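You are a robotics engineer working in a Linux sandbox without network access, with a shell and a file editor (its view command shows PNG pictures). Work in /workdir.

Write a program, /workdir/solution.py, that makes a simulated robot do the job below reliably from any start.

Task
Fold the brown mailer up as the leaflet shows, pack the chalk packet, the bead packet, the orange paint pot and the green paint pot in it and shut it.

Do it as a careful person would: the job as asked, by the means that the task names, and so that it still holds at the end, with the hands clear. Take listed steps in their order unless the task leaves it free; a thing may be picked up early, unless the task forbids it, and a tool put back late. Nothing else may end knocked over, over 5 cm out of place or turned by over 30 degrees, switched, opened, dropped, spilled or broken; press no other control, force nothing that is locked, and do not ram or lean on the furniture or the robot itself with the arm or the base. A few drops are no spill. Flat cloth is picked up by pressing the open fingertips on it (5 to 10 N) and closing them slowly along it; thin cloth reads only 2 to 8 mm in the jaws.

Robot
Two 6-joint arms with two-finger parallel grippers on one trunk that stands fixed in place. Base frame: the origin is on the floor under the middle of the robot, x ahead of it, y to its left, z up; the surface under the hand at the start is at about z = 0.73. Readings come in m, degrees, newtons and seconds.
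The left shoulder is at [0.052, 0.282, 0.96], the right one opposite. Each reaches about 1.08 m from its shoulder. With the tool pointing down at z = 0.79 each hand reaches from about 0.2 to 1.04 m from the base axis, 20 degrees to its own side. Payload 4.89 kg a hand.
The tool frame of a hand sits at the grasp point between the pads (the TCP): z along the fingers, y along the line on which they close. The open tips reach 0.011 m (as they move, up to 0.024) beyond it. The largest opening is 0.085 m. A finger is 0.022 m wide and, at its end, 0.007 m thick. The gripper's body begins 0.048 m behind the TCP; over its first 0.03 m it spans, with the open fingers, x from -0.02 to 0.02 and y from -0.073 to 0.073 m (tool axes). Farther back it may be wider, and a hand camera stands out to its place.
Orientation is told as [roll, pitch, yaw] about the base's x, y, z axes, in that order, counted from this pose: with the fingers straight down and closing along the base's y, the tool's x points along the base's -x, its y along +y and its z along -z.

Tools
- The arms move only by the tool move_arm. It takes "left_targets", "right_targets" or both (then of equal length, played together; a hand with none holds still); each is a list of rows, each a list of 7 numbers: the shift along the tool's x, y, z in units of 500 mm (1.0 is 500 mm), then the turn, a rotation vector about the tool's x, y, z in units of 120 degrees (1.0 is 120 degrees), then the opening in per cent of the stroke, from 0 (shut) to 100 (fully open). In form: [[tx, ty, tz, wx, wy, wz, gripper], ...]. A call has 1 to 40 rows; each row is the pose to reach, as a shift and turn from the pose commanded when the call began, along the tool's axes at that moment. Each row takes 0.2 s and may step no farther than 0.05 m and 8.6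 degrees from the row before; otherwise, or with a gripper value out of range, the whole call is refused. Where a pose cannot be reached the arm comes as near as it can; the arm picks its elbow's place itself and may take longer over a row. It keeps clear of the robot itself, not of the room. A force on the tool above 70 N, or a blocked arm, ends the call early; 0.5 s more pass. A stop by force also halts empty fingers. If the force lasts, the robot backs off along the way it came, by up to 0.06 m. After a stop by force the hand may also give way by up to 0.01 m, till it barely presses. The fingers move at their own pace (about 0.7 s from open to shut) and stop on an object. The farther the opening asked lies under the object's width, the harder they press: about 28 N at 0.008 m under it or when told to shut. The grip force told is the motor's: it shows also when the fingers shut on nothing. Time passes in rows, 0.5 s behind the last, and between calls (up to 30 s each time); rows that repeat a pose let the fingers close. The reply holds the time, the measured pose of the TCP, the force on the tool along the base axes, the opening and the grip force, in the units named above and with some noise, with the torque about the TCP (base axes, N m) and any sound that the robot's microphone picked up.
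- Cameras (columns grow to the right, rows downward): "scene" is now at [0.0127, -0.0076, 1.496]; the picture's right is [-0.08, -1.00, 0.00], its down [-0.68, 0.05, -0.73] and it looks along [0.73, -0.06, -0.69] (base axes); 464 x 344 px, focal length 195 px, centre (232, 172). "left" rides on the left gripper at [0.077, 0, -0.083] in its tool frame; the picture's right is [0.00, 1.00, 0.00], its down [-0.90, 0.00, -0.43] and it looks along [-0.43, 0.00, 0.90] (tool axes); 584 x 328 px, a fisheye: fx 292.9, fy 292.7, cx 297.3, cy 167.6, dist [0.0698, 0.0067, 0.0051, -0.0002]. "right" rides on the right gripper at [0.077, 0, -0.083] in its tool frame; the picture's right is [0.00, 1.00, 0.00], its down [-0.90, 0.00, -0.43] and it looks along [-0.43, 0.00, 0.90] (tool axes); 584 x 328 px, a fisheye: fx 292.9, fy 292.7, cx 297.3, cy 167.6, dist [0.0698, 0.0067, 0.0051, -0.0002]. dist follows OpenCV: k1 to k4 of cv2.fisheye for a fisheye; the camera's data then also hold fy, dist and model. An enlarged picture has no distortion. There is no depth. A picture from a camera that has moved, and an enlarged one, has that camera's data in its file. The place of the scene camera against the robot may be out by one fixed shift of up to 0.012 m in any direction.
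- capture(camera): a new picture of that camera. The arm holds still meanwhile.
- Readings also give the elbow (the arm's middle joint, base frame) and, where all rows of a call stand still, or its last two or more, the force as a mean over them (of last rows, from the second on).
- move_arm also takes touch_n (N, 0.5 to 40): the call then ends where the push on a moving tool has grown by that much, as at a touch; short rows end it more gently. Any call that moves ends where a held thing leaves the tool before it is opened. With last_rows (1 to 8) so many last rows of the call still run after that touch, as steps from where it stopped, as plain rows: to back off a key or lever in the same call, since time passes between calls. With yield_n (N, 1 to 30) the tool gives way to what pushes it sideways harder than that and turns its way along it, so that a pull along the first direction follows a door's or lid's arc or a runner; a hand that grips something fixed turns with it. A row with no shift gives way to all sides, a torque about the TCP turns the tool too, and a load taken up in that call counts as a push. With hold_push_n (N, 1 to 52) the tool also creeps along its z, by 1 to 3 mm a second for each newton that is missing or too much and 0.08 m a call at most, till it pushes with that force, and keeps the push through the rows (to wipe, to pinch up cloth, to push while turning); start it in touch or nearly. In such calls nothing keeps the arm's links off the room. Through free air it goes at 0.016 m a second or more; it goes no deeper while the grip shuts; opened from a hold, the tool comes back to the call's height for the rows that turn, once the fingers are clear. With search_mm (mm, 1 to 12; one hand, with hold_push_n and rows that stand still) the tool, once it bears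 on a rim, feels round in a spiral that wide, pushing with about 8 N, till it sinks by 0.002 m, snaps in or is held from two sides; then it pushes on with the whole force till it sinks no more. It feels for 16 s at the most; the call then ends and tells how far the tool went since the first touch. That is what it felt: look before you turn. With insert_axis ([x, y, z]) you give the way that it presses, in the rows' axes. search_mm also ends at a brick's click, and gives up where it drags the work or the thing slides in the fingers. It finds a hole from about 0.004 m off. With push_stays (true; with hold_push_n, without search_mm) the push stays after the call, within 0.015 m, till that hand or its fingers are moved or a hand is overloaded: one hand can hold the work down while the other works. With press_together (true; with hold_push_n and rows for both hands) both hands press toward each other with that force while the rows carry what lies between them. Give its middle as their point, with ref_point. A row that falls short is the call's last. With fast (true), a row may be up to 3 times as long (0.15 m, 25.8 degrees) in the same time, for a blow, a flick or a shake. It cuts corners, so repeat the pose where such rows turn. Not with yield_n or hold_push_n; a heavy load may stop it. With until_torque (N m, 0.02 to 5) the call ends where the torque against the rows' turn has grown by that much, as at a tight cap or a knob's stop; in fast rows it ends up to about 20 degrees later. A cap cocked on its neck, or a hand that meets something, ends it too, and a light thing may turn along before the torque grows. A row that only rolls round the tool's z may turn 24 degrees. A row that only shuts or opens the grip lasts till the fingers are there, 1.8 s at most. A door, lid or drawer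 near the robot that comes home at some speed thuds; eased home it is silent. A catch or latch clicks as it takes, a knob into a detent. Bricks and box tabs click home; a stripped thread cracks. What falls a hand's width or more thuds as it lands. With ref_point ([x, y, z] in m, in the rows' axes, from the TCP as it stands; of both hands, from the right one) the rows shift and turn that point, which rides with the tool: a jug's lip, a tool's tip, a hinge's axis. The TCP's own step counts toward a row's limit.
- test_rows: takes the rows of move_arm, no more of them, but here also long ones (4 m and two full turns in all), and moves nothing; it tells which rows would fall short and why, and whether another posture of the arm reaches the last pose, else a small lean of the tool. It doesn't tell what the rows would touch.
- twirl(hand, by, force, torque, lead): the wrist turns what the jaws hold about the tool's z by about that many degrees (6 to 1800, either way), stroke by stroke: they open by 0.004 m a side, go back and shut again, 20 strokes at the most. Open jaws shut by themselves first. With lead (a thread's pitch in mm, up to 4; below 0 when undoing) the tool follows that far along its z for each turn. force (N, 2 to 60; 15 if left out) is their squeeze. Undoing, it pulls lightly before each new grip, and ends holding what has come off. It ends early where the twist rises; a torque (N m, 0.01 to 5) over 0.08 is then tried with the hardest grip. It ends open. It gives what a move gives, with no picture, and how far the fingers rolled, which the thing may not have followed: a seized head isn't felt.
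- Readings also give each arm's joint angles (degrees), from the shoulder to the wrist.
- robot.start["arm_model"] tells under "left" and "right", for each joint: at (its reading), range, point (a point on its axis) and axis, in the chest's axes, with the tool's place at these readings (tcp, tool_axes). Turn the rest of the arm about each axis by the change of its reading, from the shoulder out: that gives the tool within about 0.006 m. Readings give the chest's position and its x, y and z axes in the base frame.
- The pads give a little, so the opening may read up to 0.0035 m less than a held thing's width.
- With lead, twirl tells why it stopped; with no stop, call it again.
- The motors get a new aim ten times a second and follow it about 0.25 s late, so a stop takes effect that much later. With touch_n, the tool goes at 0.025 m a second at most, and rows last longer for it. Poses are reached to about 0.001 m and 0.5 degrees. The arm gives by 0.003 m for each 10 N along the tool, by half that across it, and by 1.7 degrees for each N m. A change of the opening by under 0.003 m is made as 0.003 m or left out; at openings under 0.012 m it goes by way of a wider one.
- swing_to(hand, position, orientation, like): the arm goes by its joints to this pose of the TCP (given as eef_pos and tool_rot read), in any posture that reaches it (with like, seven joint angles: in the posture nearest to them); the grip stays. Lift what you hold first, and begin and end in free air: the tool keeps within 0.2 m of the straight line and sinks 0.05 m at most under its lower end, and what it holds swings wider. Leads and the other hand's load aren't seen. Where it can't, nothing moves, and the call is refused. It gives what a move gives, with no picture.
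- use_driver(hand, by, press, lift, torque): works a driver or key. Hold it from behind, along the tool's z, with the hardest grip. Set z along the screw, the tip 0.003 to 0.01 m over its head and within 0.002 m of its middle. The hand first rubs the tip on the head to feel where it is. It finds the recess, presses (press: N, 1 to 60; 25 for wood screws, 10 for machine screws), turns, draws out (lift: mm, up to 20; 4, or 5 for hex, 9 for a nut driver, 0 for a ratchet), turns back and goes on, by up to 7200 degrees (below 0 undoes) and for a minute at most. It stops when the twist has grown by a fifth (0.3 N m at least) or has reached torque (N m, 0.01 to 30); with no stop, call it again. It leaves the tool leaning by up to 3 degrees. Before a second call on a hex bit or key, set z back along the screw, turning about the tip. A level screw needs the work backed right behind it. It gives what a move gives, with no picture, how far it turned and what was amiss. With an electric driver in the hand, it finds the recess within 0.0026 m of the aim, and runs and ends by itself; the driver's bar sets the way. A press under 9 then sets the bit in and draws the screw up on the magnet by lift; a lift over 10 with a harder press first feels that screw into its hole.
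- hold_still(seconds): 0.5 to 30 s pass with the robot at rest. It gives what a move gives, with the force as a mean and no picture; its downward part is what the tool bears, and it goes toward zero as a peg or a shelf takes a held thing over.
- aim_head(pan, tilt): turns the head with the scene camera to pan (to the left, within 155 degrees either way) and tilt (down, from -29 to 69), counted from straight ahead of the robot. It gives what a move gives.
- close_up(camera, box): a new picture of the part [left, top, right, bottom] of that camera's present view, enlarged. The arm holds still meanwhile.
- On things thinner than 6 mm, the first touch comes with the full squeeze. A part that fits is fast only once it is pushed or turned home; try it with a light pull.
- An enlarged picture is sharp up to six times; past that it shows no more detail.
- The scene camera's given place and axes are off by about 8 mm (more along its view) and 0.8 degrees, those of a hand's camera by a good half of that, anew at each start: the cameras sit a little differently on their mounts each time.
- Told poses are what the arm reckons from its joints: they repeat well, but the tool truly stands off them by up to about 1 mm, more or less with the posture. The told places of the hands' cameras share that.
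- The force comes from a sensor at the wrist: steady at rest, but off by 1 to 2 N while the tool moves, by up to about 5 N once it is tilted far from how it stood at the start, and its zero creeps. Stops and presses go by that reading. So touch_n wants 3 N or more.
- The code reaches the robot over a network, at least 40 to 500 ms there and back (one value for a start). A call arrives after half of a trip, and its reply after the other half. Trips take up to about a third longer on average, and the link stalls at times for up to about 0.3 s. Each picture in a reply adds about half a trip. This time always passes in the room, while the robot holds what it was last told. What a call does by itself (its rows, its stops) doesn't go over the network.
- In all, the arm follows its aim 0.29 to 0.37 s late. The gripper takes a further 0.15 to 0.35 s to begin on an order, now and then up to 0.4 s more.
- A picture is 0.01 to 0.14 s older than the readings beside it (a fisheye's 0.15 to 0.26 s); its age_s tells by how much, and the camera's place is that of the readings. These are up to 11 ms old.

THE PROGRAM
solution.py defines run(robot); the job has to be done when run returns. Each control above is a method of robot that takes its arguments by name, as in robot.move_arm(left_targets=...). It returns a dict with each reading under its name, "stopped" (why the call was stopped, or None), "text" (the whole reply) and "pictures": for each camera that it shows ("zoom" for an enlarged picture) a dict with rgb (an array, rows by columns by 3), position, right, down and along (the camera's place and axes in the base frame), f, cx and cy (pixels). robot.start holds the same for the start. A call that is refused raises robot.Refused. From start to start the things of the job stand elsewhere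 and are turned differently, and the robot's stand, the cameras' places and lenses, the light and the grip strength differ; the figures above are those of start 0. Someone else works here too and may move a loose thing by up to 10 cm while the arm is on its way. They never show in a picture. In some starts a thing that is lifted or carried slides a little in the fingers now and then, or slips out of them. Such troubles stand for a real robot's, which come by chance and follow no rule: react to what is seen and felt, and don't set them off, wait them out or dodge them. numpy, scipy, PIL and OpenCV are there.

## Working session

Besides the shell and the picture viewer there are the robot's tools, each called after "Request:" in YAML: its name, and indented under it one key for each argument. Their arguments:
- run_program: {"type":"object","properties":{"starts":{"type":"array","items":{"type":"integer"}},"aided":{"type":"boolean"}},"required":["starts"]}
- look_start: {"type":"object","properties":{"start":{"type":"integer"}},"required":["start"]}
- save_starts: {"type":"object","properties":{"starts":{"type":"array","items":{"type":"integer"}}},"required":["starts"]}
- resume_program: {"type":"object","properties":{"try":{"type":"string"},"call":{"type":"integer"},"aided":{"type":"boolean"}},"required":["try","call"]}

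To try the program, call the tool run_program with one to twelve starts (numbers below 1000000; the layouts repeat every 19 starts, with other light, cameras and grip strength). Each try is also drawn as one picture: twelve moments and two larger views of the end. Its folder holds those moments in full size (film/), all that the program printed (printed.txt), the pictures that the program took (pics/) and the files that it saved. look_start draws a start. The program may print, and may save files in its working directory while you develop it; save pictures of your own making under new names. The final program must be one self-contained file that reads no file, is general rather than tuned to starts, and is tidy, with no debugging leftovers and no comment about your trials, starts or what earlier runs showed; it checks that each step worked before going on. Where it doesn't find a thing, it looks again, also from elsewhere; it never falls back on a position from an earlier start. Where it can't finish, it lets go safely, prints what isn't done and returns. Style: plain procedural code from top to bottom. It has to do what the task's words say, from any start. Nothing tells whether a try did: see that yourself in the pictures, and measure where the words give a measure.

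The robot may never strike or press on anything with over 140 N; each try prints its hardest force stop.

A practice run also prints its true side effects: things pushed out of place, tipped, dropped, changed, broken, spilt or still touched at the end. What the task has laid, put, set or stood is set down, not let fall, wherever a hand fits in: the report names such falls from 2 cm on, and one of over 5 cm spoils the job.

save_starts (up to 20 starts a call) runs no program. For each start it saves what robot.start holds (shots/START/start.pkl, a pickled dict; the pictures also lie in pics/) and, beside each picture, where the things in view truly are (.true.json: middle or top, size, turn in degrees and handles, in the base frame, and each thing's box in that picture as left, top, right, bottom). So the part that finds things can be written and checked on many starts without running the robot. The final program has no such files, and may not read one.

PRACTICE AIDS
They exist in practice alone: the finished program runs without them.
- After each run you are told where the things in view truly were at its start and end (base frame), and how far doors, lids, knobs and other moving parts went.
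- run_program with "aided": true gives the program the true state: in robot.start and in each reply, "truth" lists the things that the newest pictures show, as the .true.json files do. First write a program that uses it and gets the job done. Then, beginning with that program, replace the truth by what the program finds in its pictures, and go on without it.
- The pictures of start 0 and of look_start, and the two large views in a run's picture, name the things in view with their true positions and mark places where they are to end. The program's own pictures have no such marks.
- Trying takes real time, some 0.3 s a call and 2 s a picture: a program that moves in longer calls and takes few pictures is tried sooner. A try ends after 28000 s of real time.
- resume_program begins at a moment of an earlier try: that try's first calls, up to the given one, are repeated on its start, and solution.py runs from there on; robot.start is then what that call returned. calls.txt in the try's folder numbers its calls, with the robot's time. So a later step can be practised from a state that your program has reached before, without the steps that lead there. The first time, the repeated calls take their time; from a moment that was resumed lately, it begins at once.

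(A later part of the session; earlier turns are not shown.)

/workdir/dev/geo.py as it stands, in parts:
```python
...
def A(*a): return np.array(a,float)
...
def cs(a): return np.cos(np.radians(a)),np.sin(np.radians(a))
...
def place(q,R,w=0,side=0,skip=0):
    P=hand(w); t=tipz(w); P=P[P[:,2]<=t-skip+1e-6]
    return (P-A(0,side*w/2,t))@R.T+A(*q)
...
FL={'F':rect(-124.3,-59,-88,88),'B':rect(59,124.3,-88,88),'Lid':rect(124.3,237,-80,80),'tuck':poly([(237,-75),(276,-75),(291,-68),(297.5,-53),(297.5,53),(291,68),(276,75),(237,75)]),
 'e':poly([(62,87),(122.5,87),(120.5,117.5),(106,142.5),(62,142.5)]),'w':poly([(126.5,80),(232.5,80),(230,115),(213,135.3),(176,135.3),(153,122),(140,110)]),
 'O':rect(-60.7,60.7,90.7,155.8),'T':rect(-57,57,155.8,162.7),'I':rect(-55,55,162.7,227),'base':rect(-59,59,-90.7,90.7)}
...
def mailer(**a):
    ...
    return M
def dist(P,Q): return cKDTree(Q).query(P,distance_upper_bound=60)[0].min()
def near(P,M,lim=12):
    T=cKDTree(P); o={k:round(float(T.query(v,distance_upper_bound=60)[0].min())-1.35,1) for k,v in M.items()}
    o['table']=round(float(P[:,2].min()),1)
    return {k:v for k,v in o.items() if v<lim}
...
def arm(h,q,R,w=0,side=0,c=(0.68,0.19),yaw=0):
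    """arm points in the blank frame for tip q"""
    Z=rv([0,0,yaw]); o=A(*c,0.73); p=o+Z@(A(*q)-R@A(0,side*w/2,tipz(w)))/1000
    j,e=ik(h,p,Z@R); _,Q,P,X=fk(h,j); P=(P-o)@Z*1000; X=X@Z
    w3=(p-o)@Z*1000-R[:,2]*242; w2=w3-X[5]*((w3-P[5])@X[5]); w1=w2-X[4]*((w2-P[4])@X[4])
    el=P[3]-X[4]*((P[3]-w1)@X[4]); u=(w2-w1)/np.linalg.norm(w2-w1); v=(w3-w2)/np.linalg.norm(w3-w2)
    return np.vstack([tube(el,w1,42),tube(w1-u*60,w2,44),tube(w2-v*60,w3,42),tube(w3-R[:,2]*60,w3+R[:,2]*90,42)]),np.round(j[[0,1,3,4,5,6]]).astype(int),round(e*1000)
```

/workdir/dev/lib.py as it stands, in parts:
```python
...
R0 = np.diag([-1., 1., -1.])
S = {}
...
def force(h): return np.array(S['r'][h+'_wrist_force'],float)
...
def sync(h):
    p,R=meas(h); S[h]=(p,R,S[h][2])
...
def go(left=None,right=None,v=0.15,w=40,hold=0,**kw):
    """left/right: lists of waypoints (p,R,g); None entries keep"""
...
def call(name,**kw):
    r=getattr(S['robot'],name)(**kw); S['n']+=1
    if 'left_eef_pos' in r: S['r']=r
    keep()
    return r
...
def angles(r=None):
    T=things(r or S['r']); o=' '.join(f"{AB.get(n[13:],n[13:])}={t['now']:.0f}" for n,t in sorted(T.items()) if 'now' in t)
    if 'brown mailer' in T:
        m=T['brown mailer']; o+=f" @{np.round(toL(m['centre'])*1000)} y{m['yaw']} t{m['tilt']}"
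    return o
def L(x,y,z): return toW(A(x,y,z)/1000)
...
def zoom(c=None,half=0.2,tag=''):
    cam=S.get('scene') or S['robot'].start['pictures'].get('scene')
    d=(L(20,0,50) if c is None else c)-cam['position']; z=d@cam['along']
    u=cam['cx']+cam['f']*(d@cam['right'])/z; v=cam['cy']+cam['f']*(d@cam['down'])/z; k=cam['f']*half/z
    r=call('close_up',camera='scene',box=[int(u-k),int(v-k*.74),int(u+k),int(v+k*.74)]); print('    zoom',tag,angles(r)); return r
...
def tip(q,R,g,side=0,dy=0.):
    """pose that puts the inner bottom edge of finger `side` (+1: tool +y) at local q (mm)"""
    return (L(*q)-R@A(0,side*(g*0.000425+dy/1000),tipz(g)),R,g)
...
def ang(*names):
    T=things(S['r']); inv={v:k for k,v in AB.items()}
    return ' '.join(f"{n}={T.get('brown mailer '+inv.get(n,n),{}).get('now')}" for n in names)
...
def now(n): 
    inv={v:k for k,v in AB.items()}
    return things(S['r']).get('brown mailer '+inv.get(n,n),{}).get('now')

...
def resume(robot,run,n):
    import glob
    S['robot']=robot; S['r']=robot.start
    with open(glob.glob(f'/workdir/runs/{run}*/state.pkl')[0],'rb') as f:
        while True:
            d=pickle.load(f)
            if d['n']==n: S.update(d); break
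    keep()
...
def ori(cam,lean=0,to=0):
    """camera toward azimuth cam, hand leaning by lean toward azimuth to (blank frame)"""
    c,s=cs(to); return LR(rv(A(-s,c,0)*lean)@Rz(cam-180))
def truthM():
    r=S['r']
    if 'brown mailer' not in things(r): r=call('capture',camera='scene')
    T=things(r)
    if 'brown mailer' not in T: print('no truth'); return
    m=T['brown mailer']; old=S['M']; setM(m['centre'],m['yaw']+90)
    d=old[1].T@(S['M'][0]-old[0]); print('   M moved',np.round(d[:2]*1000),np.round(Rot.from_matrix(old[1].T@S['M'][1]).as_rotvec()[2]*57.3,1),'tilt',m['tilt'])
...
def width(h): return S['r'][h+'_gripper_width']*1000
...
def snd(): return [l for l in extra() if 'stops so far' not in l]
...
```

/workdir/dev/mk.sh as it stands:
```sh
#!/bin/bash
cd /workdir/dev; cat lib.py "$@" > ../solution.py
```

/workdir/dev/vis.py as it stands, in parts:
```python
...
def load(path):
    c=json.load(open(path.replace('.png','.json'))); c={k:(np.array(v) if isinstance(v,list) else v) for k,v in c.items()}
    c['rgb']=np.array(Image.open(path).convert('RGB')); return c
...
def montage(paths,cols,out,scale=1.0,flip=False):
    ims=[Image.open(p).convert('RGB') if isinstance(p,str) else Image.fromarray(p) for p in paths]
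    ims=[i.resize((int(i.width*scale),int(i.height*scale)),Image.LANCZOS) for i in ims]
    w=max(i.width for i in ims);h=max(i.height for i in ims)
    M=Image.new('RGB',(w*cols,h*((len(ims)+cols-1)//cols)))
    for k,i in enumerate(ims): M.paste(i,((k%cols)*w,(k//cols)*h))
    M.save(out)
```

View /workdir/runs/038_start17/pics/265_zoom.png

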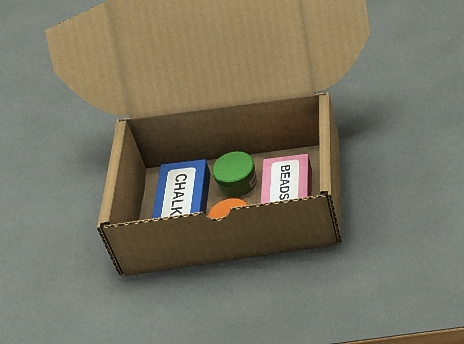

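View /workdir/start0/pics/000_scene.png

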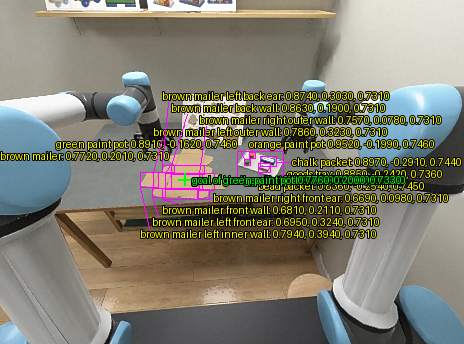

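```bash
cd /workdir; tail -5 runs/038_start17/calls.txt; python3 -c "
import json
t=json.load(open('shots/17/pics/000_scene.true.json'))
t=t if isinstance(t,list) else t.get('things',t)
for x in t: print(x)
"
```

```text
209 588.3 s move_arm
210 589.7 s move_arm
211 591.1 s move_arm
212 594.3 s move_arm
213 594.4 s close_up
{'name': 'brown mailer', 'centre': [0.696, 0.162, 0.731], 'size': [0.181, 0.118, 0.003], 'yaw': -93.0, 'tilt': 0, 'foot_top_z': [0.73, 0.733], 'box': [142, 198, 188, 222]}
{'name': 'chalk packet', 'centre': [0.723, -0.224, 0.744], 'size': [0.04, 0.086, 0.02], 'yaw': 45.0, 'tilt': 0, 'foot_top_z': [0.734, 0.754], 'box': [243, 185, 261, 202]}
{'name': 'brown mailer inside', 'top': [0.7, 0.162, 0.733], 'size': [0.137, 0.091], 'yaw': -93.0}
{'name': 'bead packet', 'centre': [0.774, -0.173, 0.745], 'size': [0.04, 0.062, 0.022], 'yaw': 45.0, 'tilt': 0, 'foot_top_z': [0.734, 0.756], 'box': [232, 180, 247, 194]}
{'name': 'orange paint pot', 'centre': [0.799, -0.299, 0.746], 'size': [0.035, 0.035, 0.024], 'yaw': 45.0, 'tilt': 0, 'foot_top_z': [0.734, 0.758], 'box': [260, 176, 268, 184]}
{'name': 'green paint pot', 'centre': [0.85, -0.249, 0.746], 'size': [0.035, 0.035, 0.024], 'yaw': 45.0, 'tilt': 0, 'foot_top_z': [0.734, 0.758], 'box': [248, 171, 255, 178]}
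{'name': 'brown mailer front wall', 'centre': [0.605, 0.167, 0.731], 'moves': 'turns', 'axis': [0.06, 1.0, 0.0], 'pivot': [0.637, 0.165, 0.731], 'now': 0.0, 'shut_open': [90.0, 0.0], 'box': [140, 219, 186, 235]}
{'name': 'brown mailer left front ear', 'centre': [0.613, 0.281, 0.731], 'handles': [[0.618, 0.301, 0.731]], 'moves': 'turns', 'axis': [1.0, -0.06, 0.0], 'pivot': [0.61, 0.255, 0.731], 'now': -0.0, 'shut_open': [90.0, 0.0], 'box': [126, 222, 143, 235]}
{'name': 'brown mailer right front ear', 'centre': [0.599, 0.054, 0.731], 'handles': [[0.602, 0.033, 0.731]], 'moves': 'turns', 'axis': [-1.0, 0.06, 0.0], 'pivot': [0.599, 0.08, 0.731], 'now': -0.0, 'shut_open': [90.0, 0.0], 'box': [185, 218, 199, 232]}
{'name': 'brown mailer left outer wall', 'centre': [0.704, 0.285, 0.731], 'moves': 'turns', 'axis': [1.0, -0.06, 0.0], 'pivot': [0.702, 0.252, 0.731], 'now': -0.0, 'shut_open': [90.0, 0.0], 'box': [126, 200, 147, 223]}
{'name': 'brown mailer left wall top', 'centre': [0.706, 0.321, 0.731], 'moves': 'turns', 'axis': [1.0, -0.06, 0.0], 'pivot': [0.706, 0.317, 0.731], 'now': 0.0, 'shut_open': [90.0, 0.0], 'box': [124, 202, 132, 223]}
{'name': 'brown mailer right outer wall', 'centre': [0.689, 0.039, 0.731], 'moves': 'turns', 'axis': [-1.0, 0.06, 0.0], 'pivot': [0.691, 0.071, 0.731], 'now': -0.0, 'shut_open': [90.0, 0.0], 'box': [187, 197, 203, 219]}
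{'name': 'brown mailer left inner wall', 'centre': [0.708, 0.356, 0.731], 'handles': [[0.71, 0.38, 0.731]], 'moves': 'turns', 'axis': [1.0, -0.06, 0.0], 'pivot': [0.706, 0.324, 0.731], 'now': 0.0, 'shut_open': [90.0, 0.0], 'box': [109, 202, 131, 223]}
{'name': 'brown mailer back wall', 'centre': [0.788, 0.156, 0.731], 'moves': 'turns', 'axis': [-0.06, -1.0, 0.0], 'pivot': [0.755, 0.158, 0.731], 'now': -0.0, 'shut_open': [90.0, 0.0], 'box': [148, 188, 188, 200]}
{'name': 'brown mailer right wall top', 'centre': [0.687, 0.003, 0.731], 'moves': 'turns', 'axis': [-1.0, 0.06, 0.0], 'pivot': [0.687, 0.006, 0.731], 'now': 0.0, 'shut_open': [90.0, 0.0], 'box': [202, 197, 204, 217]}
{'name': 'brown mailer left back ear', 'centre': [0.793, 0.27, 0.731], 'handles': [[0.791, 0.291, 0.731]], 'moves': 'turns', 'axis': [1.0, -0.06, 0.0], 'pivot': [0.794, 0.243, 0.731], 'now': 0.0, 'shut_open': [90.0, 0.0], 'box': [136, 190, 151, 201]}
```

```bash
cd /workdir; ls runs/002_start0/pics runs/003_start0/pics | head -60; python3 -c "
import json,glob
seen={}
for f in glob.glob('shots/*/pics/*.true.json'):
    t=json.load(open(f)); t=t if isinstance(t,list) else t.get('things',t)
    for x in t:
        seen.setdefault(x['name'],x)
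for k,v in seen.items(): print(k,{a:b for a,b in v.items() if a in('shut_open','size','now')})
"
```

```text
runs/002_start0/pics:
000_left.json
000_left.png
000_right.json
000_right.png
000_scene.json
000_scene.png
001_zoom.json
001_zoom.png
002_zoom.json
002_zoom.png
003_zoom.json
003_zoom.png
004_zoom.json
004_zoom.png
005_zoom.json
005_zoom.png

runs/003_start0/pics:
000_left.json
000_left.png
000_right.json
000_right.png
000_scene.json
000_scene.png
002_left.json
002_left.png
003_zoom.json
003_zoom.png
004_zoom.json
004_zoom.png
005_zoom.json
005_zoom.png
006_zoom.json
006_zoom.png
007_zoom.json
007_zoom.png
008_zoom.json
008_zoom.png
009_zoom.json
009_zoom.png
010_zoom.json
010_zoom.png
015_right.json
015_right.png
017_right.json
017_right.png
020_right.json
020_right.png
022_right.json
022_right.png
brown mailer {'size': [0.181, 0.118, 0.003]}
chalk packet {'size': [0.04, 0.086, 0.02]}
brown mailer inside {'size': [0.137, 0.091]}
bead packet {'size': [0.04, 0.062, 0.022]}
orange paint pot {'size': [0.035, 0.035, 0.024]}
green paint pot {'size': [0.035, 0.035, 0.024]}
brown mailer left back ear {'now': 0.0, 'shut_open': [90.0, 0.0]}
brown mailer left outer wall {'now': -0.0, 'shut_open': [90.0, 0.0]}
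brown mailer left wall top {'now': 0.0, 'shut_open': [90.0, 0.0]}
brown mailer left inner wall {'now': 0.0, 'shut_open': [90.0, 0.0]}
brown mailer left lid wing {'now': 0.0, 'shut_open': [90.0, 0.0]}
brown mailer back wall {'now': -0.0, 'shut_open': [90.0, 0.0]}
brown mailer left front ear {'now': -0.0, 'shut_open': [90.0, 0.0]}
brown mailer lid {'now': -0.0, 'shut_open': [90.0, 0.0]}
brown mailer front wall {'now': 0.0, 'shut_open': [90.0, 0.0]}
brown mailer right back ear {'now': 0.0, 'shut_open': [90.0, 0.0]}
brown mailer tuck flap {'now': -0.0, 'shut_open': [90.0, 0.0]}
brown mailer right lid wing {'now': 0.0, 'shut_open': [90.0, 0.0]}
goods tray {'size': [0.16, 0.24, 0.012]}
brown mailer right outer wall {'now': -0.0, 'shut_open': [90.0, 0.0]}
brown mailer right front ear {'now': -0.0, 'shut_open': [90.0, 0.0]}
brown mailer right wall top {'now': 0.0, 'shut_open': [90.0, 0.0]}
brown mailer right inner wall {'now': 0.0, 'shut_open': [90.0, 0.0]}
```

```bash
cd /workdir/dev; python3 -c "
import vis,glob
vis.montage(sorted(glob.glob('../runs/003_start0/pics/00[3-9]_zoom.png'))+['../runs/003_start0/pics/010_zoom.png'],3,'/tmp/a.png',0.9)"
```

```text
(no output)
```

View /tmp/a.png

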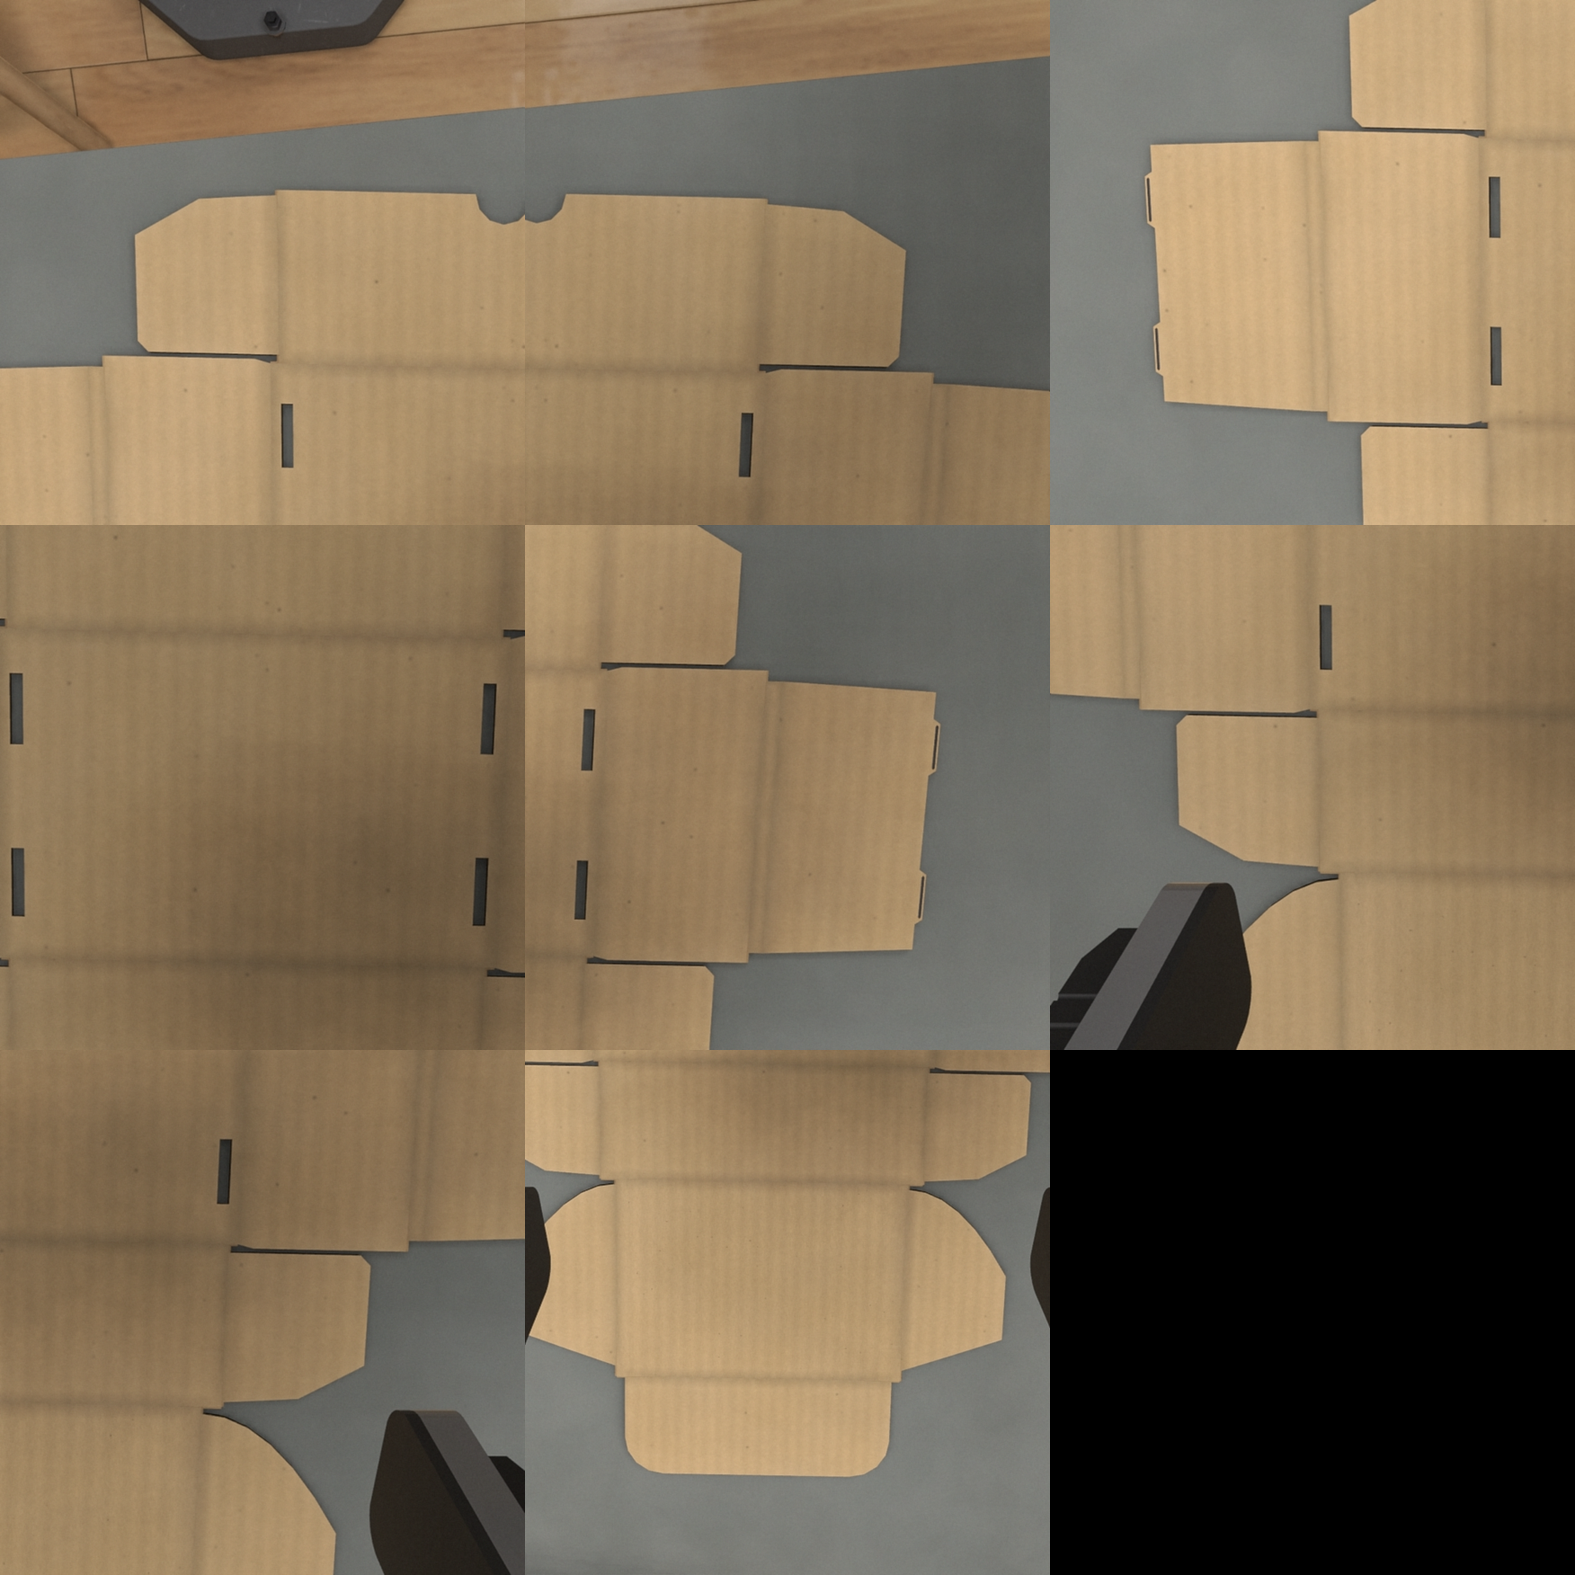

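```bash
cd /workdir/dev; sed -i 's/(232.5,80),(230,115),(213,135.3)/(232.5,80),(213,135.3)/' geo.py; python3 -c "
import vis,glob
vis.montage(sorted(glob.glob('../runs/002_start0/pics/00[1-5]_zoom.png')),3,'/tmp/a.png',0.9)"
```

```text
(no output)
```

View /tmp/a.png

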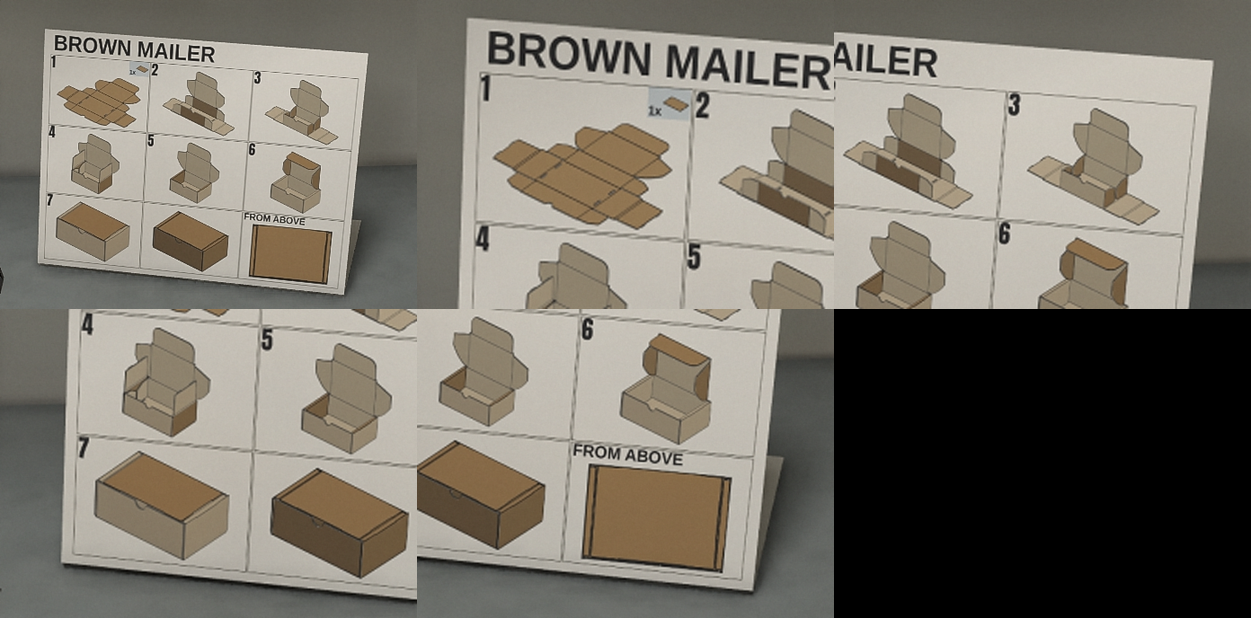

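```bash
cd /workdir/dev; cat > g1.py <<'E'
from geo import *
def un(th): c,s=cs(th); return A(-s,0,c),A(-c,0,-s)
H=A(59,0,66.6)
def wing(s,th,be,psi,a=76,b=24):
    u,n=un(th); c,si=cs(be); w=A(0,s*c,0)+n*si; cp,sp=cs(psi)
    z=-(u*cp+w*sp); x=w*cp-u*sp
    return H+a*u+A(0,s*80,0)+b*w,np.c_[x,np.cross(z,x),z]
for c in ((0.68,0.19),(0.72,0.12)):
  for psi in (35,45):
    print(c,psi)
    for th,be in ((-26,0),(-20,45),(-10,97),(15,97),(30,97),(40,97)):
        M=mailer(Lid=th,tuck=53,lw=be,rw=be); o=[]
        for s,h in ((1,'left'),(-1,'right')):
            q,R=wing(s,th,be,psi); P=place(q,R,3); Ar,j,e=arm(h,q,R,3,c=c); o.append((P,Ar,j,e))
        nr=near(o[0][0],{k:v for k,v in M.items() if k!='lw'},15)
        print(th,be,nr,'hands',round(dist(np.vstack(o[0][:2]),np.vstack(o[1][:2]))),'armz',[round(x[1][:,2].min()) for x in o],o[0][2],o[1][2],o[0][3],o[1][3])
E
python3 g1.py
```

```text
(0.68, 0.19) 35Traceback (most recent call last):
  File "/workdir/dev/g1.py", line 16, in <module>
    print(th,be,nr,'hands',round(dist(np.vstack(o[0][:2]),np.vstack(o[1][:2]))),'armz',[round(x[1][:,2].min()) for x in o],o[0][2],o[1][2],o[0][3],o[1][3])
                           ~~~~~^^^^^^^^^^^^^^^^^^^^^^^^^^^^^^^^^^^^^^^^^^^^^^^
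OverflowError: cannot convert float infinity to integer
```

```bash
cd /workdir/dev; sed -i 's/def dist(P,Q): return cKDTree(Q).query(P,distance_upper_bound=60)\[0\].min()/def dist(P,Q): return min(99,cKDTree(Q).query(P,distance_upper_bound=99)[0].min())/' geo.py; python3 g1.py
```

```text
(0.68, 0.19) 35
-26 0 {'Lid': 13.7} hands 99 armz [236, 236] [ -11   52   54   74   61 -102] [ 15  65  32  82  50 -72] 0 0
-20 45 {'Lid': 13.7} hands 99 armz [286, 286] [ -9  31  92 125  65 -50] [ 22  47  67 129  70 -17] 0 0
-10 97 {'Lid': 12.7, 'tuck': -0.8} hands 12 armz [282, 287] [  4  26 106 157  96   9] [ 35  49  65 132 107  39] 0 0
15 97 {'Lid': 12.7, 'tuck': -0.8} hands 12 armz [156, 171] [  5  32 124 206  98   9] [ 41  49  83 172 123  36] 0 0
30 97 {'Lid': 12.7, 'tuck': -0.8} hands 12 armz [71, 79] [  6  45 127 237  99   8] [ 44  57  85 197 133  29] 0 0
40 97 {'Lid': 12.7, 'tuck': -0.8} hands 12 armz [14, 15] [  6  55 126 255 100   7] [ 45  65  81 213 137  22] 0 0
(0.68, 0.19) 45
-26 0 {} hands 99 armz [214, 215] [ -14   52   57   72   52 -106] [ 13  61  45  93  41 -72] 0 0
-20 45 {'Lid': 14.9} hands 99 armz [268, 260] [-12  30  99 137  58 -49] [ 21  45  77 147  67 -14] 0 0
-10 97 {'Lid': 13.8, 'tuck': 8.3} hands 10 armz [238, 255] [  5  27 113 174  98   9] [ 37  48  71 146 114  38] 0 0
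15 97 {'Lid': 13.8, 'tuck': 8.3} hands 10 armz [108, 119] [  6  39 125 224 100   8] [ 43  54  83 186 130  31] 0 0
30 97 {'Lid': 13.8, 'tuck': 8.3} hands 10 armz [25, 26] [  6  53 125 252 101   7] [ 45  64  80 211 138  21] 0 0
40 97 {'Lid': 13.8, 'tuck': 8.3} hands 10 armz [-30, -31] [  7  63 120 268 102   6] [ 46  73  73 227 141  11] 0 0
(0.72, 0.12) 35
-26 0 {'Lid': 13.7} hands 99 armz [236, 236] [ -6  59  41  70  58 -97] [ 10  69  23  73  51 -79] 0 0
-20 45 {'Lid': 13.7} hands 99 armz [286, 286] [ -3  37  83 124  66 -43] [ 16  47  67 126  69 -23] 0 0
-10 97 {'Lid': 12.7, 'tuck': -0.8} hands 12 armz [284, 287] [ 10  33  95 152  98  15] [ 29  47  69 136 105  33] 0 0
15 97 {'Lid': 12.7, 'tuck': -0.8} hands 12 armz [158, 166] [ 12  37 114 199 103  14] [ 34  48  88 178 119  30] 0 0
30 97 {'Lid': 12.7, 'tuck': -0.8} hands 12 armz [72, 76] [ 14  47 117 227 106  12] [ 37  55  90 204 127  24] 0 0
40 97 {'Lid': 12.7, 'tuck': -0.8} hands 12 armz [14, 14] [ 15  56 115 244 108  10] [ 38  63  87 220 131  18] 0 0
(0.72, 0.12) 45
-26 0 {} hands 99 armz [214, 215] [  -9   58   46   71   49 -100] [  8  64  38  83  42 -80] 0 0
-20 45 {'Lid': 14.9} hands 99 armz [268, 266] [ -6  35  91 138  59 -42] [ 14  45  77 144  65 -20] 0 0
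-10 97 {'Lid': 13.8, 'tuck': 8.3} hands 10 armz [240, 250] [ 11  33 102 168 101  14] [ 31  46  76 151 111  32] 0 0
15 97 {'Lid': 13.8, 'tuck': 8.3} hands 10 armz [109, 115] [ 14  43 114 216 107  12] [ 36  52  88 193 125  26] 0 0
30 97 {'Lid': 13.8, 'tuck': 8.3} hands 10 armz [25, 26] [ 15  54 114 242 109   9] [ 38  62  86 218 131  17] 0 0
40 97 {'Lid': 13.8, 'tuck': 8.3} hands 10 armz [-30, -30] [ 15  63 109 257 110   6] [ 39  70  80 233 134   9] 0 0
```

```bash
cd /workdir/dev; cat >> lib.py <<'E'
HL=A(59,0,66.6)
def un(th): c,s=cs(th); return A(-s,0,c),A(-c,0,-s)
def axes(x,z): return S['M'][1]@np.c_[x,np.cross(z,x),z]
def LA(): return ang('Lid','tuck flap','lw','rw','F','B')+' '+angles()[-32:]
def tuckpose(th,ph,r=32,w=0,s=1):
    u=un(th)[0]; t=un(th+ph)[0]
    return tip(HL+113*u+r*t,axes(A(0,s,0),-t),w/.85)
def wingpose(s,th,be,w=0,back=0,psi=38,a=76,b=24):
    u,n=un(th); c,si=cs(be); d=A(0,s*c,0)+n*si; cp,sp=cs(psi); z=-(u*cp+d*sp)
    return tip(HL+a*u+A(0,s*80,0)+b*d-z*back,axes(d*cp-u*sp,z),w/.85)
E
cat > e7.py <<'E'
def run(robot):
    resume(robot,'038',213); truthM(); zoom(L(40,0,110),0.24); print(LA())
    go(left=[tuckpose(-25,3,130,50),tuckpose(-25,3,70,50)],v=0.25); sync('left')
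    go(left=tuckpose(-25,3,32,50),v=0.08); go(left=tuckpose(-25,3,32,0),hold=6); print('pinch',width('left'),force('left'),LA(),S['n'])
    for a,b in ((3,35),(35,70),(70,100)):
        go(left=[tuckpose(-25-p/20,p) for p in np.linspace(a,b,4)],v=0.06,w=30,hold=2); print(b,force('left'),LA())
    call('hold_still',seconds=3)
    go(left=[tuckpose(-20-(p-55)/4.5,p) for p in np.linspace(100,55,5)],v=0.06,w=30,hold=1); print(force('left'),LA())
    go(left=tuckpose(-20,55,32,40),hold=4); go(left=tuckpose(-20,55,110,40)); print('free',LA(),S['n'])
    truthM(); th=now('Lid')
    def W(*a,**k): return dict(left=wingpose(1,*a,**k),right=wingpose(-1,*a,**k))
    def Ws(lst): return dict(left=[wingpose(1,*a) for a in lst],right=[wingpose(-1,*a) for a in lst])
    go(left=tip((0,160,290),ori(90),50),right=tip((0,-160,290),ori(270),50),v=0.25)
    go(**Ws([(th,0,50,110),(th,0,50,60)]),v=0.2); sync('left'); sync('right')
    go(**W(th,0,50,0),v=0.08); go(**W(th,0,0,0),hold=6); print('pinch',width('left'),width('right'),force('left'),force('right'),LA(),S['n'])
    for lst in ([(th,15),(th,30),(th,45)],[(th*.8,60),(th*.6,75),(th*.5,92)],[(0,92),(10,92)],[(20,92),(28,92)]):
        go(**Ws(lst),v=0.05,w=25,hold=2); print(lst[-1],width('left'),width('right'),force('left'),force('right'),LA(),S['n'])
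    zoom(L(0,0,80),0.2)
E
./mk.sh e7.py
```

```text
(no output)
```

Request:
resume_program:
  try: "038_start17"
  call: 213
  aided: true

```text
start 17: the program crashed; ended at 599 s after 2 calls; force stops 0; side effects: none; picture: runs/039_start17/film.png
truly, at the start (base frame, m): brown mailer middle [0.696, 0.162, 0.731], turned -93.0 degrees; chalk packet middle [0.723, -0.224, 0.744], turned 45.0 degrees; brown mailer inside top [0.7, 0.162, 0.733], turned -93.0 degrees; bead packet middle [0.774, -0.173, 0.745], turned 45.0 degrees; orange paint pot middle [0.799, -0.299, 0.746], turned 45.0 degrees; green paint pot middle [0.85, -0.249, 0.746], turned 45.0 degrees; brown mailer front wall middle [0.605, 0.167, 0.731], turned to 0.0 degrees (shut 90.0, open 0.0); brown mailer left front ear middle [0.613, 0.281, 0.731], turned to -0.0 degrees (shut 90.0, open 0.0); brown mailer right front ear middle [0.599, 0.054, 0.731], turned to -0.0 degrees (shut 90.0, open 0.0); brown mailer left outer wall middle [0.704, 0.285, 0.731], turned to -0.0 degrees (shut 90.0, open 0.0); brown mailer left wall top middle [0.706, 0.321, 0.731], turned to 0.0 degrees (shut 90.0, open 0.0); brown mailer right outer wall middle [0.689, 0.039, 0.731], turned to -0.0 degrees (shut 90.0, open 0.0); brown mailer left inner wall middle [0.708, 0.356, 0.731], turned to 0.0 degrees (shut 90.0, open 0.0); brown mailer back wall middle [0.788, 0.156, 0.731], turned to -0.0 degrees (shut 90.0, open 0.0); brown mailer right wall top middle [0.687, 0.003, 0.731], turned to 0.0 degrees (shut 90.0, open 0.0); brown mailer left back ear middle [0.793, 0.27, 0.731], turned to 0.0 degrees (shut 90.0, open 0.0)
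truly, at the end (base frame, m): brown mailer middle [0.67, 0.191, 0.731], turned -88.0 degrees; chalk packet middle [0.666, 0.236, 0.743], turned 91.0 degrees; brown mailer inside top [0.674, 0.191, 0.733], turned -88.0 degrees; bead packet middle [0.669, 0.143, 0.744], turned 91.0 degrees; orange paint pot middle [0.638, 0.189, 0.745], turned 27.0 degrees; green paint pot middle [0.693, 0.19, 0.745], turned 26.0 degrees; brown mailer tuck flap middle [0.792, 0.195, 0.926], turned to 4.4 degrees (shut 90.0, open 0.0); brown mailer lid middle [0.755, 0.194, 0.848], turned to -26.0 degrees (shut 90.0, open 0.0); brown mailer left lid wing middle [0.752, 0.298, 0.848], turned to 0.1 degrees (shut 90.0, open 0.0); brown mailer right lid wing middle [0.76, 0.091, 0.848], turned to -1.5 degrees (shut 90.0, open 0.0); brown mailer left wall top middle [0.666, 0.279, 0.797], turned to 81.8 degrees (shut 90.0, open 0.0); brown mailer back wall middle [0.729, 0.193, 0.764], turned to 89.2 degrees (shut 90.0, open 0.0); brown mailer right wall top middle [0.673, 0.103, 0.797], turned to 78.8 degrees (shut 90.0, open 0.0); brown mailer left inner wall middle [0.666, 0.275, 0.765], turned to 97.5 degrees (shut 90.0, open 0.0); brown mailer left outer wall middle [0.666, 0.282, 0.764], turned to 89.6 degrees (shut 90.0, open 0.0); brown mailer right inner wall middle [0.673, 0.107, 0.766], turned to 100.5 degrees (shut 90.0, open 0.0)
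truly, parts that move: brown mailer front wall turns from 90 (shut) to 0 (open) degrees: 0 at the start, 0 to 89.3 on the way, 89.3 at the end; brown mailer left front ear turns from 90 (shut) to 0 (open) degrees: -0 at the start, -0 to -0 on the way, -0 at the end; brown mailer right front ear turns from 90 (shut) to 0 (open) degrees: -0 at the start, -0 to 90 on the way, 89.5 at the end; brown mailer left outer wall turns from 90 (shut) to 0 (open) degrees: -0 at the start, -0 to 89.6 on the way, 89.6 at the end; brown mailer left wall top turns from 90 (shut) to 0 (open) degrees: 0 at the start, 0 to 82 on the way, 81.8 at the end; brown mailer right outer wall turns from 90 (shut) to 0 (open) degrees: -0 at the start, -0 to 90.4 on the way, 89.7 at the end; brown mailer left inner wall turns from 90 (shut) to 0 (open) degrees: 0 at the start, 0 to 97.5 on the way, 97.5 at the end; brown mailer back wall turns from 90 (shut) to 0 (open) degrees: -0 at the start, -0 to 89.2 on the way, 89.2 at the end
   M moved [2. 1.] 1.0 tilt 0
    zoom  B=89 F=89 lbe=90 LI=98 lw=0 LO=90 LT=82 Lid=-26 tuck flap=4 @[0. 0. 1.] y-88.0 t0
Lid=-26.0 tuck flap=4.4 lw=0.1 rw=None F=89.3 B=89.2 uck flap=4 @[0. 0. 1.] y-88.0 t0
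   !! {'left hand out of reach, approached as far as the arm can': 'row 11 (row 11: joint 3 at its end (1 is at the shoulder); short by 0.009 m and 2.0 degrees)'}
Traceback (most recent call last):
  File "solution.py", line 327, in run
    go(left=[tuckpose(-25,3,130,50),tuckpose(-25,3,70,50)],v=0.25); sync('left')
    ~~^^^^^^^^^^^^^^^^^^^^^^^^^^^^^^^^^^^^^^^^^^^^^^^^^^^^^^^^^^^^
  File "solution.py", line 43, in go
    return play(rows,**kw)
  File "solution.py", line 57, in play
    if any('out of reach' in k for k in odd) and not S.get('lenient'): raise SystemError('short')
                                                                       ^^^^^^^^^^^^^^^^^^^^^^^^^^
SystemError: short
```

```bash
cd /workdir/dev; python3 - <<'E'
s=open('e7.py').read()
a=s.index("    go(left=[tuckpose(-25,3,130"); b=s.index("    call('hold_still',seconds=3)")
s=s[:a]+'''    go(left=[tip((124,0,270),ori(90),80)],v=0.25); sync('left')
    go(left=tip((124,0,205),ori(90),80),v=0.1); go(left=[tuckpose(-25,25,32,30),tuckpose(-25,25,32,0)],v=0.04,hold=6); print('pinch',width('left'),force('left'),LA(),S['n'])
    for a,b in ((25,45),(45,70),(70,100)):
        go(left=[tuckpose(-25-(p-25)/15,p) for p in np.linspace(a,b,4)],v=0.06,w=30,hold=2); print(b,force('left'),LA())
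'''+s[b:]
open('e7.py','w').write(s)
E
./mk.sh e7.py
```

```text
(no output)
```

Request:
resume_program:
  try: "038_start17"
  call: 213
  aided: true

```text
start 17: the program ran to its end; ended at 641 s after 20 calls; force stops 0; side effects: kit right dust is still touched; kit left dust is still touched; picture: runs/040_start17/film.png
truly, at the start (base frame, m): brown mailer middle [0.696, 0.162, 0.731], turned -93.0 degrees; chalk packet middle [0.723, -0.224, 0.744], turned 45.0 degrees; brown mailer inside top [0.7, 0.162, 0.733], turned -93.0 degrees; bead packet middle [0.774, -0.173, 0.745], turned 45.0 degrees; orange paint pot middle [0.799, -0.299, 0.746], turned 45.0 degrees; green paint pot middle [0.85, -0.249, 0.746], turned 45.0 degrees; brown mailer front wall middle [0.605, 0.167, 0.731], turned to 0.0 degrees (shut 90.0, open 0.0); brown mailer left front ear middle [0.613, 0.281, 0.731], turned to -0.0 degrees (shut 90.0, open 0.0); brown mailer right front ear middle [0.599, 0.054, 0.731], turned to -0.0 degrees (shut 90.0, open 0.0); brown mailer left outer wall middle [0.704, 0.285, 0.731], turned to -0.0 degrees (shut 90.0, open 0.0); brown mailer left wall top middle [0.706, 0.321, 0.731], turned to 0.0 degrees (shut 90.0, open 0.0); brown mailer right outer wall middle [0.689, 0.039, 0.731], turned to -0.0 degrees (shut 90.0, open 0.0); brown mailer left inner wall middle [0.708, 0.356, 0.731], turned to 0.0 degrees (shut 90.0, open 0.0); brown mailer back wall middle [0.788, 0.156, 0.731], turned to -0.0 degrees (shut 90.0, open 0.0); brown mailer right wall top middle [0.687, 0.003, 0.731], turned to 0.0 degrees (shut 90.0, open 0.0); brown mailer left back ear middle [0.793, 0.27, 0.731], turned to 0.0 degrees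 (shut 90.0, open 0.0)
truly, at the end (base frame, m): brown mailer middle [0.681, 0.192, 0.731], turned -88.0 degrees; chalk packet middle [0.671, 0.237, 0.743], turned 91.0 degrees; brown mailer inside top [0.685, 0.192, 0.733], turned -88.0 degrees; bead packet middle [0.674, 0.145, 0.744], turned 91.0 degrees; orange paint pot middle [0.641, 0.191, 0.745], turned 25.0 degrees; green paint pot middle [0.699, 0.191, 0.745], turned 26.0 degrees; brown mailer right lid wing middle [0.693, 0.114, 0.837], turned to 91.7 degrees (shut 90.0, open 0.0); brown mailer left lid wing middle [0.687, 0.271, 0.837], turned to 91.8 degrees (shut 90.0, open 0.0); brown mailer right wall top middle [0.684, 0.104, 0.797], turned to 78.6 degrees (shut 90.0, open 0.0); brown mailer left wall top middle [0.678, 0.28, 0.797], turned to 81.6 degrees (shut 90.0, open 0.0); brown mailer tuck flap middle [0.657, 0.191, 0.904], turned to 50.4 degrees (shut 90.0, open 0.0); brown mailer lid middle [0.712, 0.193, 0.847], turned to 26.4 degrees (shut 90.0, open 0.0); brown mailer right inner wall middle [0.684, 0.108, 0.766], turned to 100.7 degrees (shut 90.0, open 0.0); brown mailer right front ear middle [0.651, 0.103, 0.763], turned to 89.5 degrees (shut 90.0, open 0.0); brown mailer left inner wall middle [0.678, 0.276, 0.766], turned to 97.7 degrees (shut 90.0, open 0.0); brown mailer right outer wall middle [0.684, 0.101, 0.764], turned to 89.7 degrees (shut 90.0, open 0.0)
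truly, parts that move: brown mailer front wall turns from 90 (shut) to 0 (open) degrees: 0 at the start, 0 to 89.4 on the way, 89.4 at the end; brown mailer left front ear turns from 90 (shut) to 0 (open) degrees: -0 at the start, -0 to -0 on the way, -0 at the end; brown mailer right front ear turns from 90 (shut) to 0 (open) degrees: -0 at the start, -0 to 89.5 on the way, 89.5 at the end; brown mailer left outer wall turns from 90 (shut) to 0 (open) degrees: -0 at the start, -0 to 89.6 on the way, 89.6 at the end; brown mailer left wall top turns from 90 (shut) to 0 (open) degrees: 0 at the start, 0 to 81.8 on the way, 81.6 at the end; brown mailer right outer wall turns from 90 (shut) to 0 (open) degrees: -0 at the start, -0 to 89.7 on the way, 89.7 at the end; brown mailer left inner wall turns from 90 (shut) to 0 (open) degrees: 0 at the start, 0 to 97.7 on the way, 97.7 at the end; brown mailer back wall turns from 90 (shut) to 0 (open) degrees: -0 at the start, -0 to 91.2 on the way, 91.2 at the end
   M moved [2. 1.] 1.0 tilt 0
    zoom  B=89 F=89 LI=98 lw=0 LO=90 LT=82 Lid=-26 tuck flap=4 @[0. 0. 1.] y-88.0 t0
Lid=-26.0 tuck flap=4.4 lw=0.1 rw=None F=89.3 B=89.2 uck flap=4 @[0. 0. 1.] y-88.0 t0
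pinch 2.9 [-0.8  1.3 -0.6] Lid=-20.9 tuck flap=20.9 lw=0.1 rw=-1.4 F=None B=89.6 flap=21 @[ 6. -0.  1.] y-88.0 t0 217
45 [-1.2 -0.6  3.2] Lid=-20.1 tuck flap=38.9 lw=0.1 rw=-1.4 F=None B=89.9 flap=39 @[10. -0.  2.] y-88.0 t0
70 [-0.6  0.2  4.9] Lid=-20.7 tuck flap=63.1 lw=0.1 rw=-1.4 F=None B=90.1 flap=63 @[10. -0.  1.] y-88.0 t0
100 [0.1 0.2 8.2] Lid=-23.3 tuck flap=93.7 lw=0.1 rw=-1.4 F=None B=91.2 flap=94 @[10.  1.  1.] y-88.0 t0
[-0.9  1.3  2.8] Lid=-15.6 tuck flap=50.1 lw=0.1 rw=-1.4 F=None B=91.2 ck flap=50 @[9. 1. 1.] y-88.0 t0
free Lid=-20.9 tuck flap=50.4 lw=0.1 rw=-1.4 F=89.4 B=91.2 ck flap=50 @[9. 1. 1.] y-88.0 t0 224
   M moved [9. 1.] 0.0 tilt 0
pinch 2.9 2.9 [0.3 0.3 0.3] [ 1.1 -1.6 -0.3] Lid=-22.3 tuck flap=50.4 lw=0.2 rw=0.0 F=None B=None flap=50 @[ 1. -0.  1.] y-88.0 t0 228
(-20.9, 45) 2.9 2.9 [ 0.2  1.5 -1.5] [-0.5 -2.1 -1.8] Lid=-22.0 tuck flap=50.4 lw=44.5 rw=44.9 F=None B=None flap=50 @[-0. -1.  2.] y-88.0 t0 229
(-10.45, 92) 3.3 3.3 [-2.4 -0.8  1.6] [-0.9  0.2 -2.4] Lid=-12.1 tuck flap=50.4 lw=91.7 rw=91.8 F=None B=None flap=50 @[-0. -1.  2.] y-88.0 t0 230
(10, 92) 2.9 2.9 [-2.3  1.6  1.4] [-2.5  0.1 -3. ] Lid=8.3 tuck flap=50.4 lw=91.9 rw=91.6 F=None B=None flap=50 @[ 1. -0.  1.] y-88.0 t0 231
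(28, 92) 2.9 3.3 [-1.8  1.5  1.1] [-2.7 -0.5 -3.7] Lid=26.4 tuck flap=50.4 lw=91.9 rw=91.8 F=None B=None flap=50 @[ 2. -0.  1.] y-88.0 t0 232
    zoom  LI=98 lw=92 LO=90 LT=82 Lid=26 RI=101 rw=92 RO=90 RT=79 tuck flap=50 @[ 2. -0.  1.] y-88.0 t0
```

```bash
cd /workdir/dev; cat >> lib.py <<'E'
def touchpose(q,n,R,off=0):
    Q=S['M'][1].T@R
    return tip(q+n*(1.35+7*abs(Q[:,1]@n)+10*abs(Q[:,0]@n)+off),R,0)
def onlid(th,a=58,off=0,y=10):
    u,n=un(th); return touchpose(HL+a*u+A(0,y,0),-n,ori(180,20,90),off)
def ontuck(th,ph,r,off=0,y=0):
    t,n=un(th+ph); return touchpose(HL+113*un(th)[0]+r*t+A(0,y,0),-n,ori(270,55,180),off)
E
cat > e8.py <<'E'
def run(robot):
    resume(robot,'040',233)
    go(left=wingpose(1,28,91,18),hold=4); go(left=[wingpose(1,28,91,18,45)],v=0.1); print('L off',force('left'),force('right'),LA())
    p,R,g=S['left']; 
    go(left=[(p+S['M'][1]@A(0,0.07,0.03),R,0),tip((50,130,170),ori(180,20,90),0),onlid(28,58,40),onlid(28,58,6)],v=0.2); go(left=onlid(28),v=0.03,hold=2); print('L on',force('left'),force('right'),LA(),S['n'])
    go(right=wingpose(-1,28,91,18),hold=4); go(right=[wingpose(-1,28,91,18,45)],v=0.1); print('R off',force('left'),force('right'),LA())
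    p,R,g=S['right']
    go(right=(p+S['M'][1]@A(-0.04,-0.03,0.02),R,0),v=0.15)
    go(left=[onlid(t) for t in (35,42,50)],v=0.04,hold=2); print('lid 50',force('left'),LA(),S['n'])
    go(right=[ontuck(50,50,45,45),ontuck(50,50,45,8)],v=0.15)
    for a,b in ((50,70),(70,90),(90,112)):
        go(right=[ontuck(50,p,45) for p in np.linspace(a,b,4)],v=0.04,hold=2); print(b,force('left'),force('right'),LA(),S['n'])
    for t,p,r in ((56,113,42),(62,112,36),(70,107,24)):
        go(left=onlid(t),right=ontuck(t,p,r),v=0.03,hold=2); print(t,p,force('left'),force('right'),LA(),S['n'])
    zoom(L(0,0,80),0.2)
    go(right=ontuck(70,107,24,40),v=0.08); print('R off',force('left'),LA(),S['n'])
    for t in (78,85,90,93):
        go(left=onlid(t),v=0.03,hold=2); print(t,force('left'),LA(),snd(),S['n'])
    call('hold_still',seconds=5)
    go(left=onlid(90,58,60),right=(A(0.5,-0.3,1.0),R0,0),v=0.15,hold=3); print('free',LA(),S['n'])
    call('hold_still',seconds=10); zoom(L(0,0,60),0.2)
E
./mk.sh e8.py
```

```text
(no output)
```

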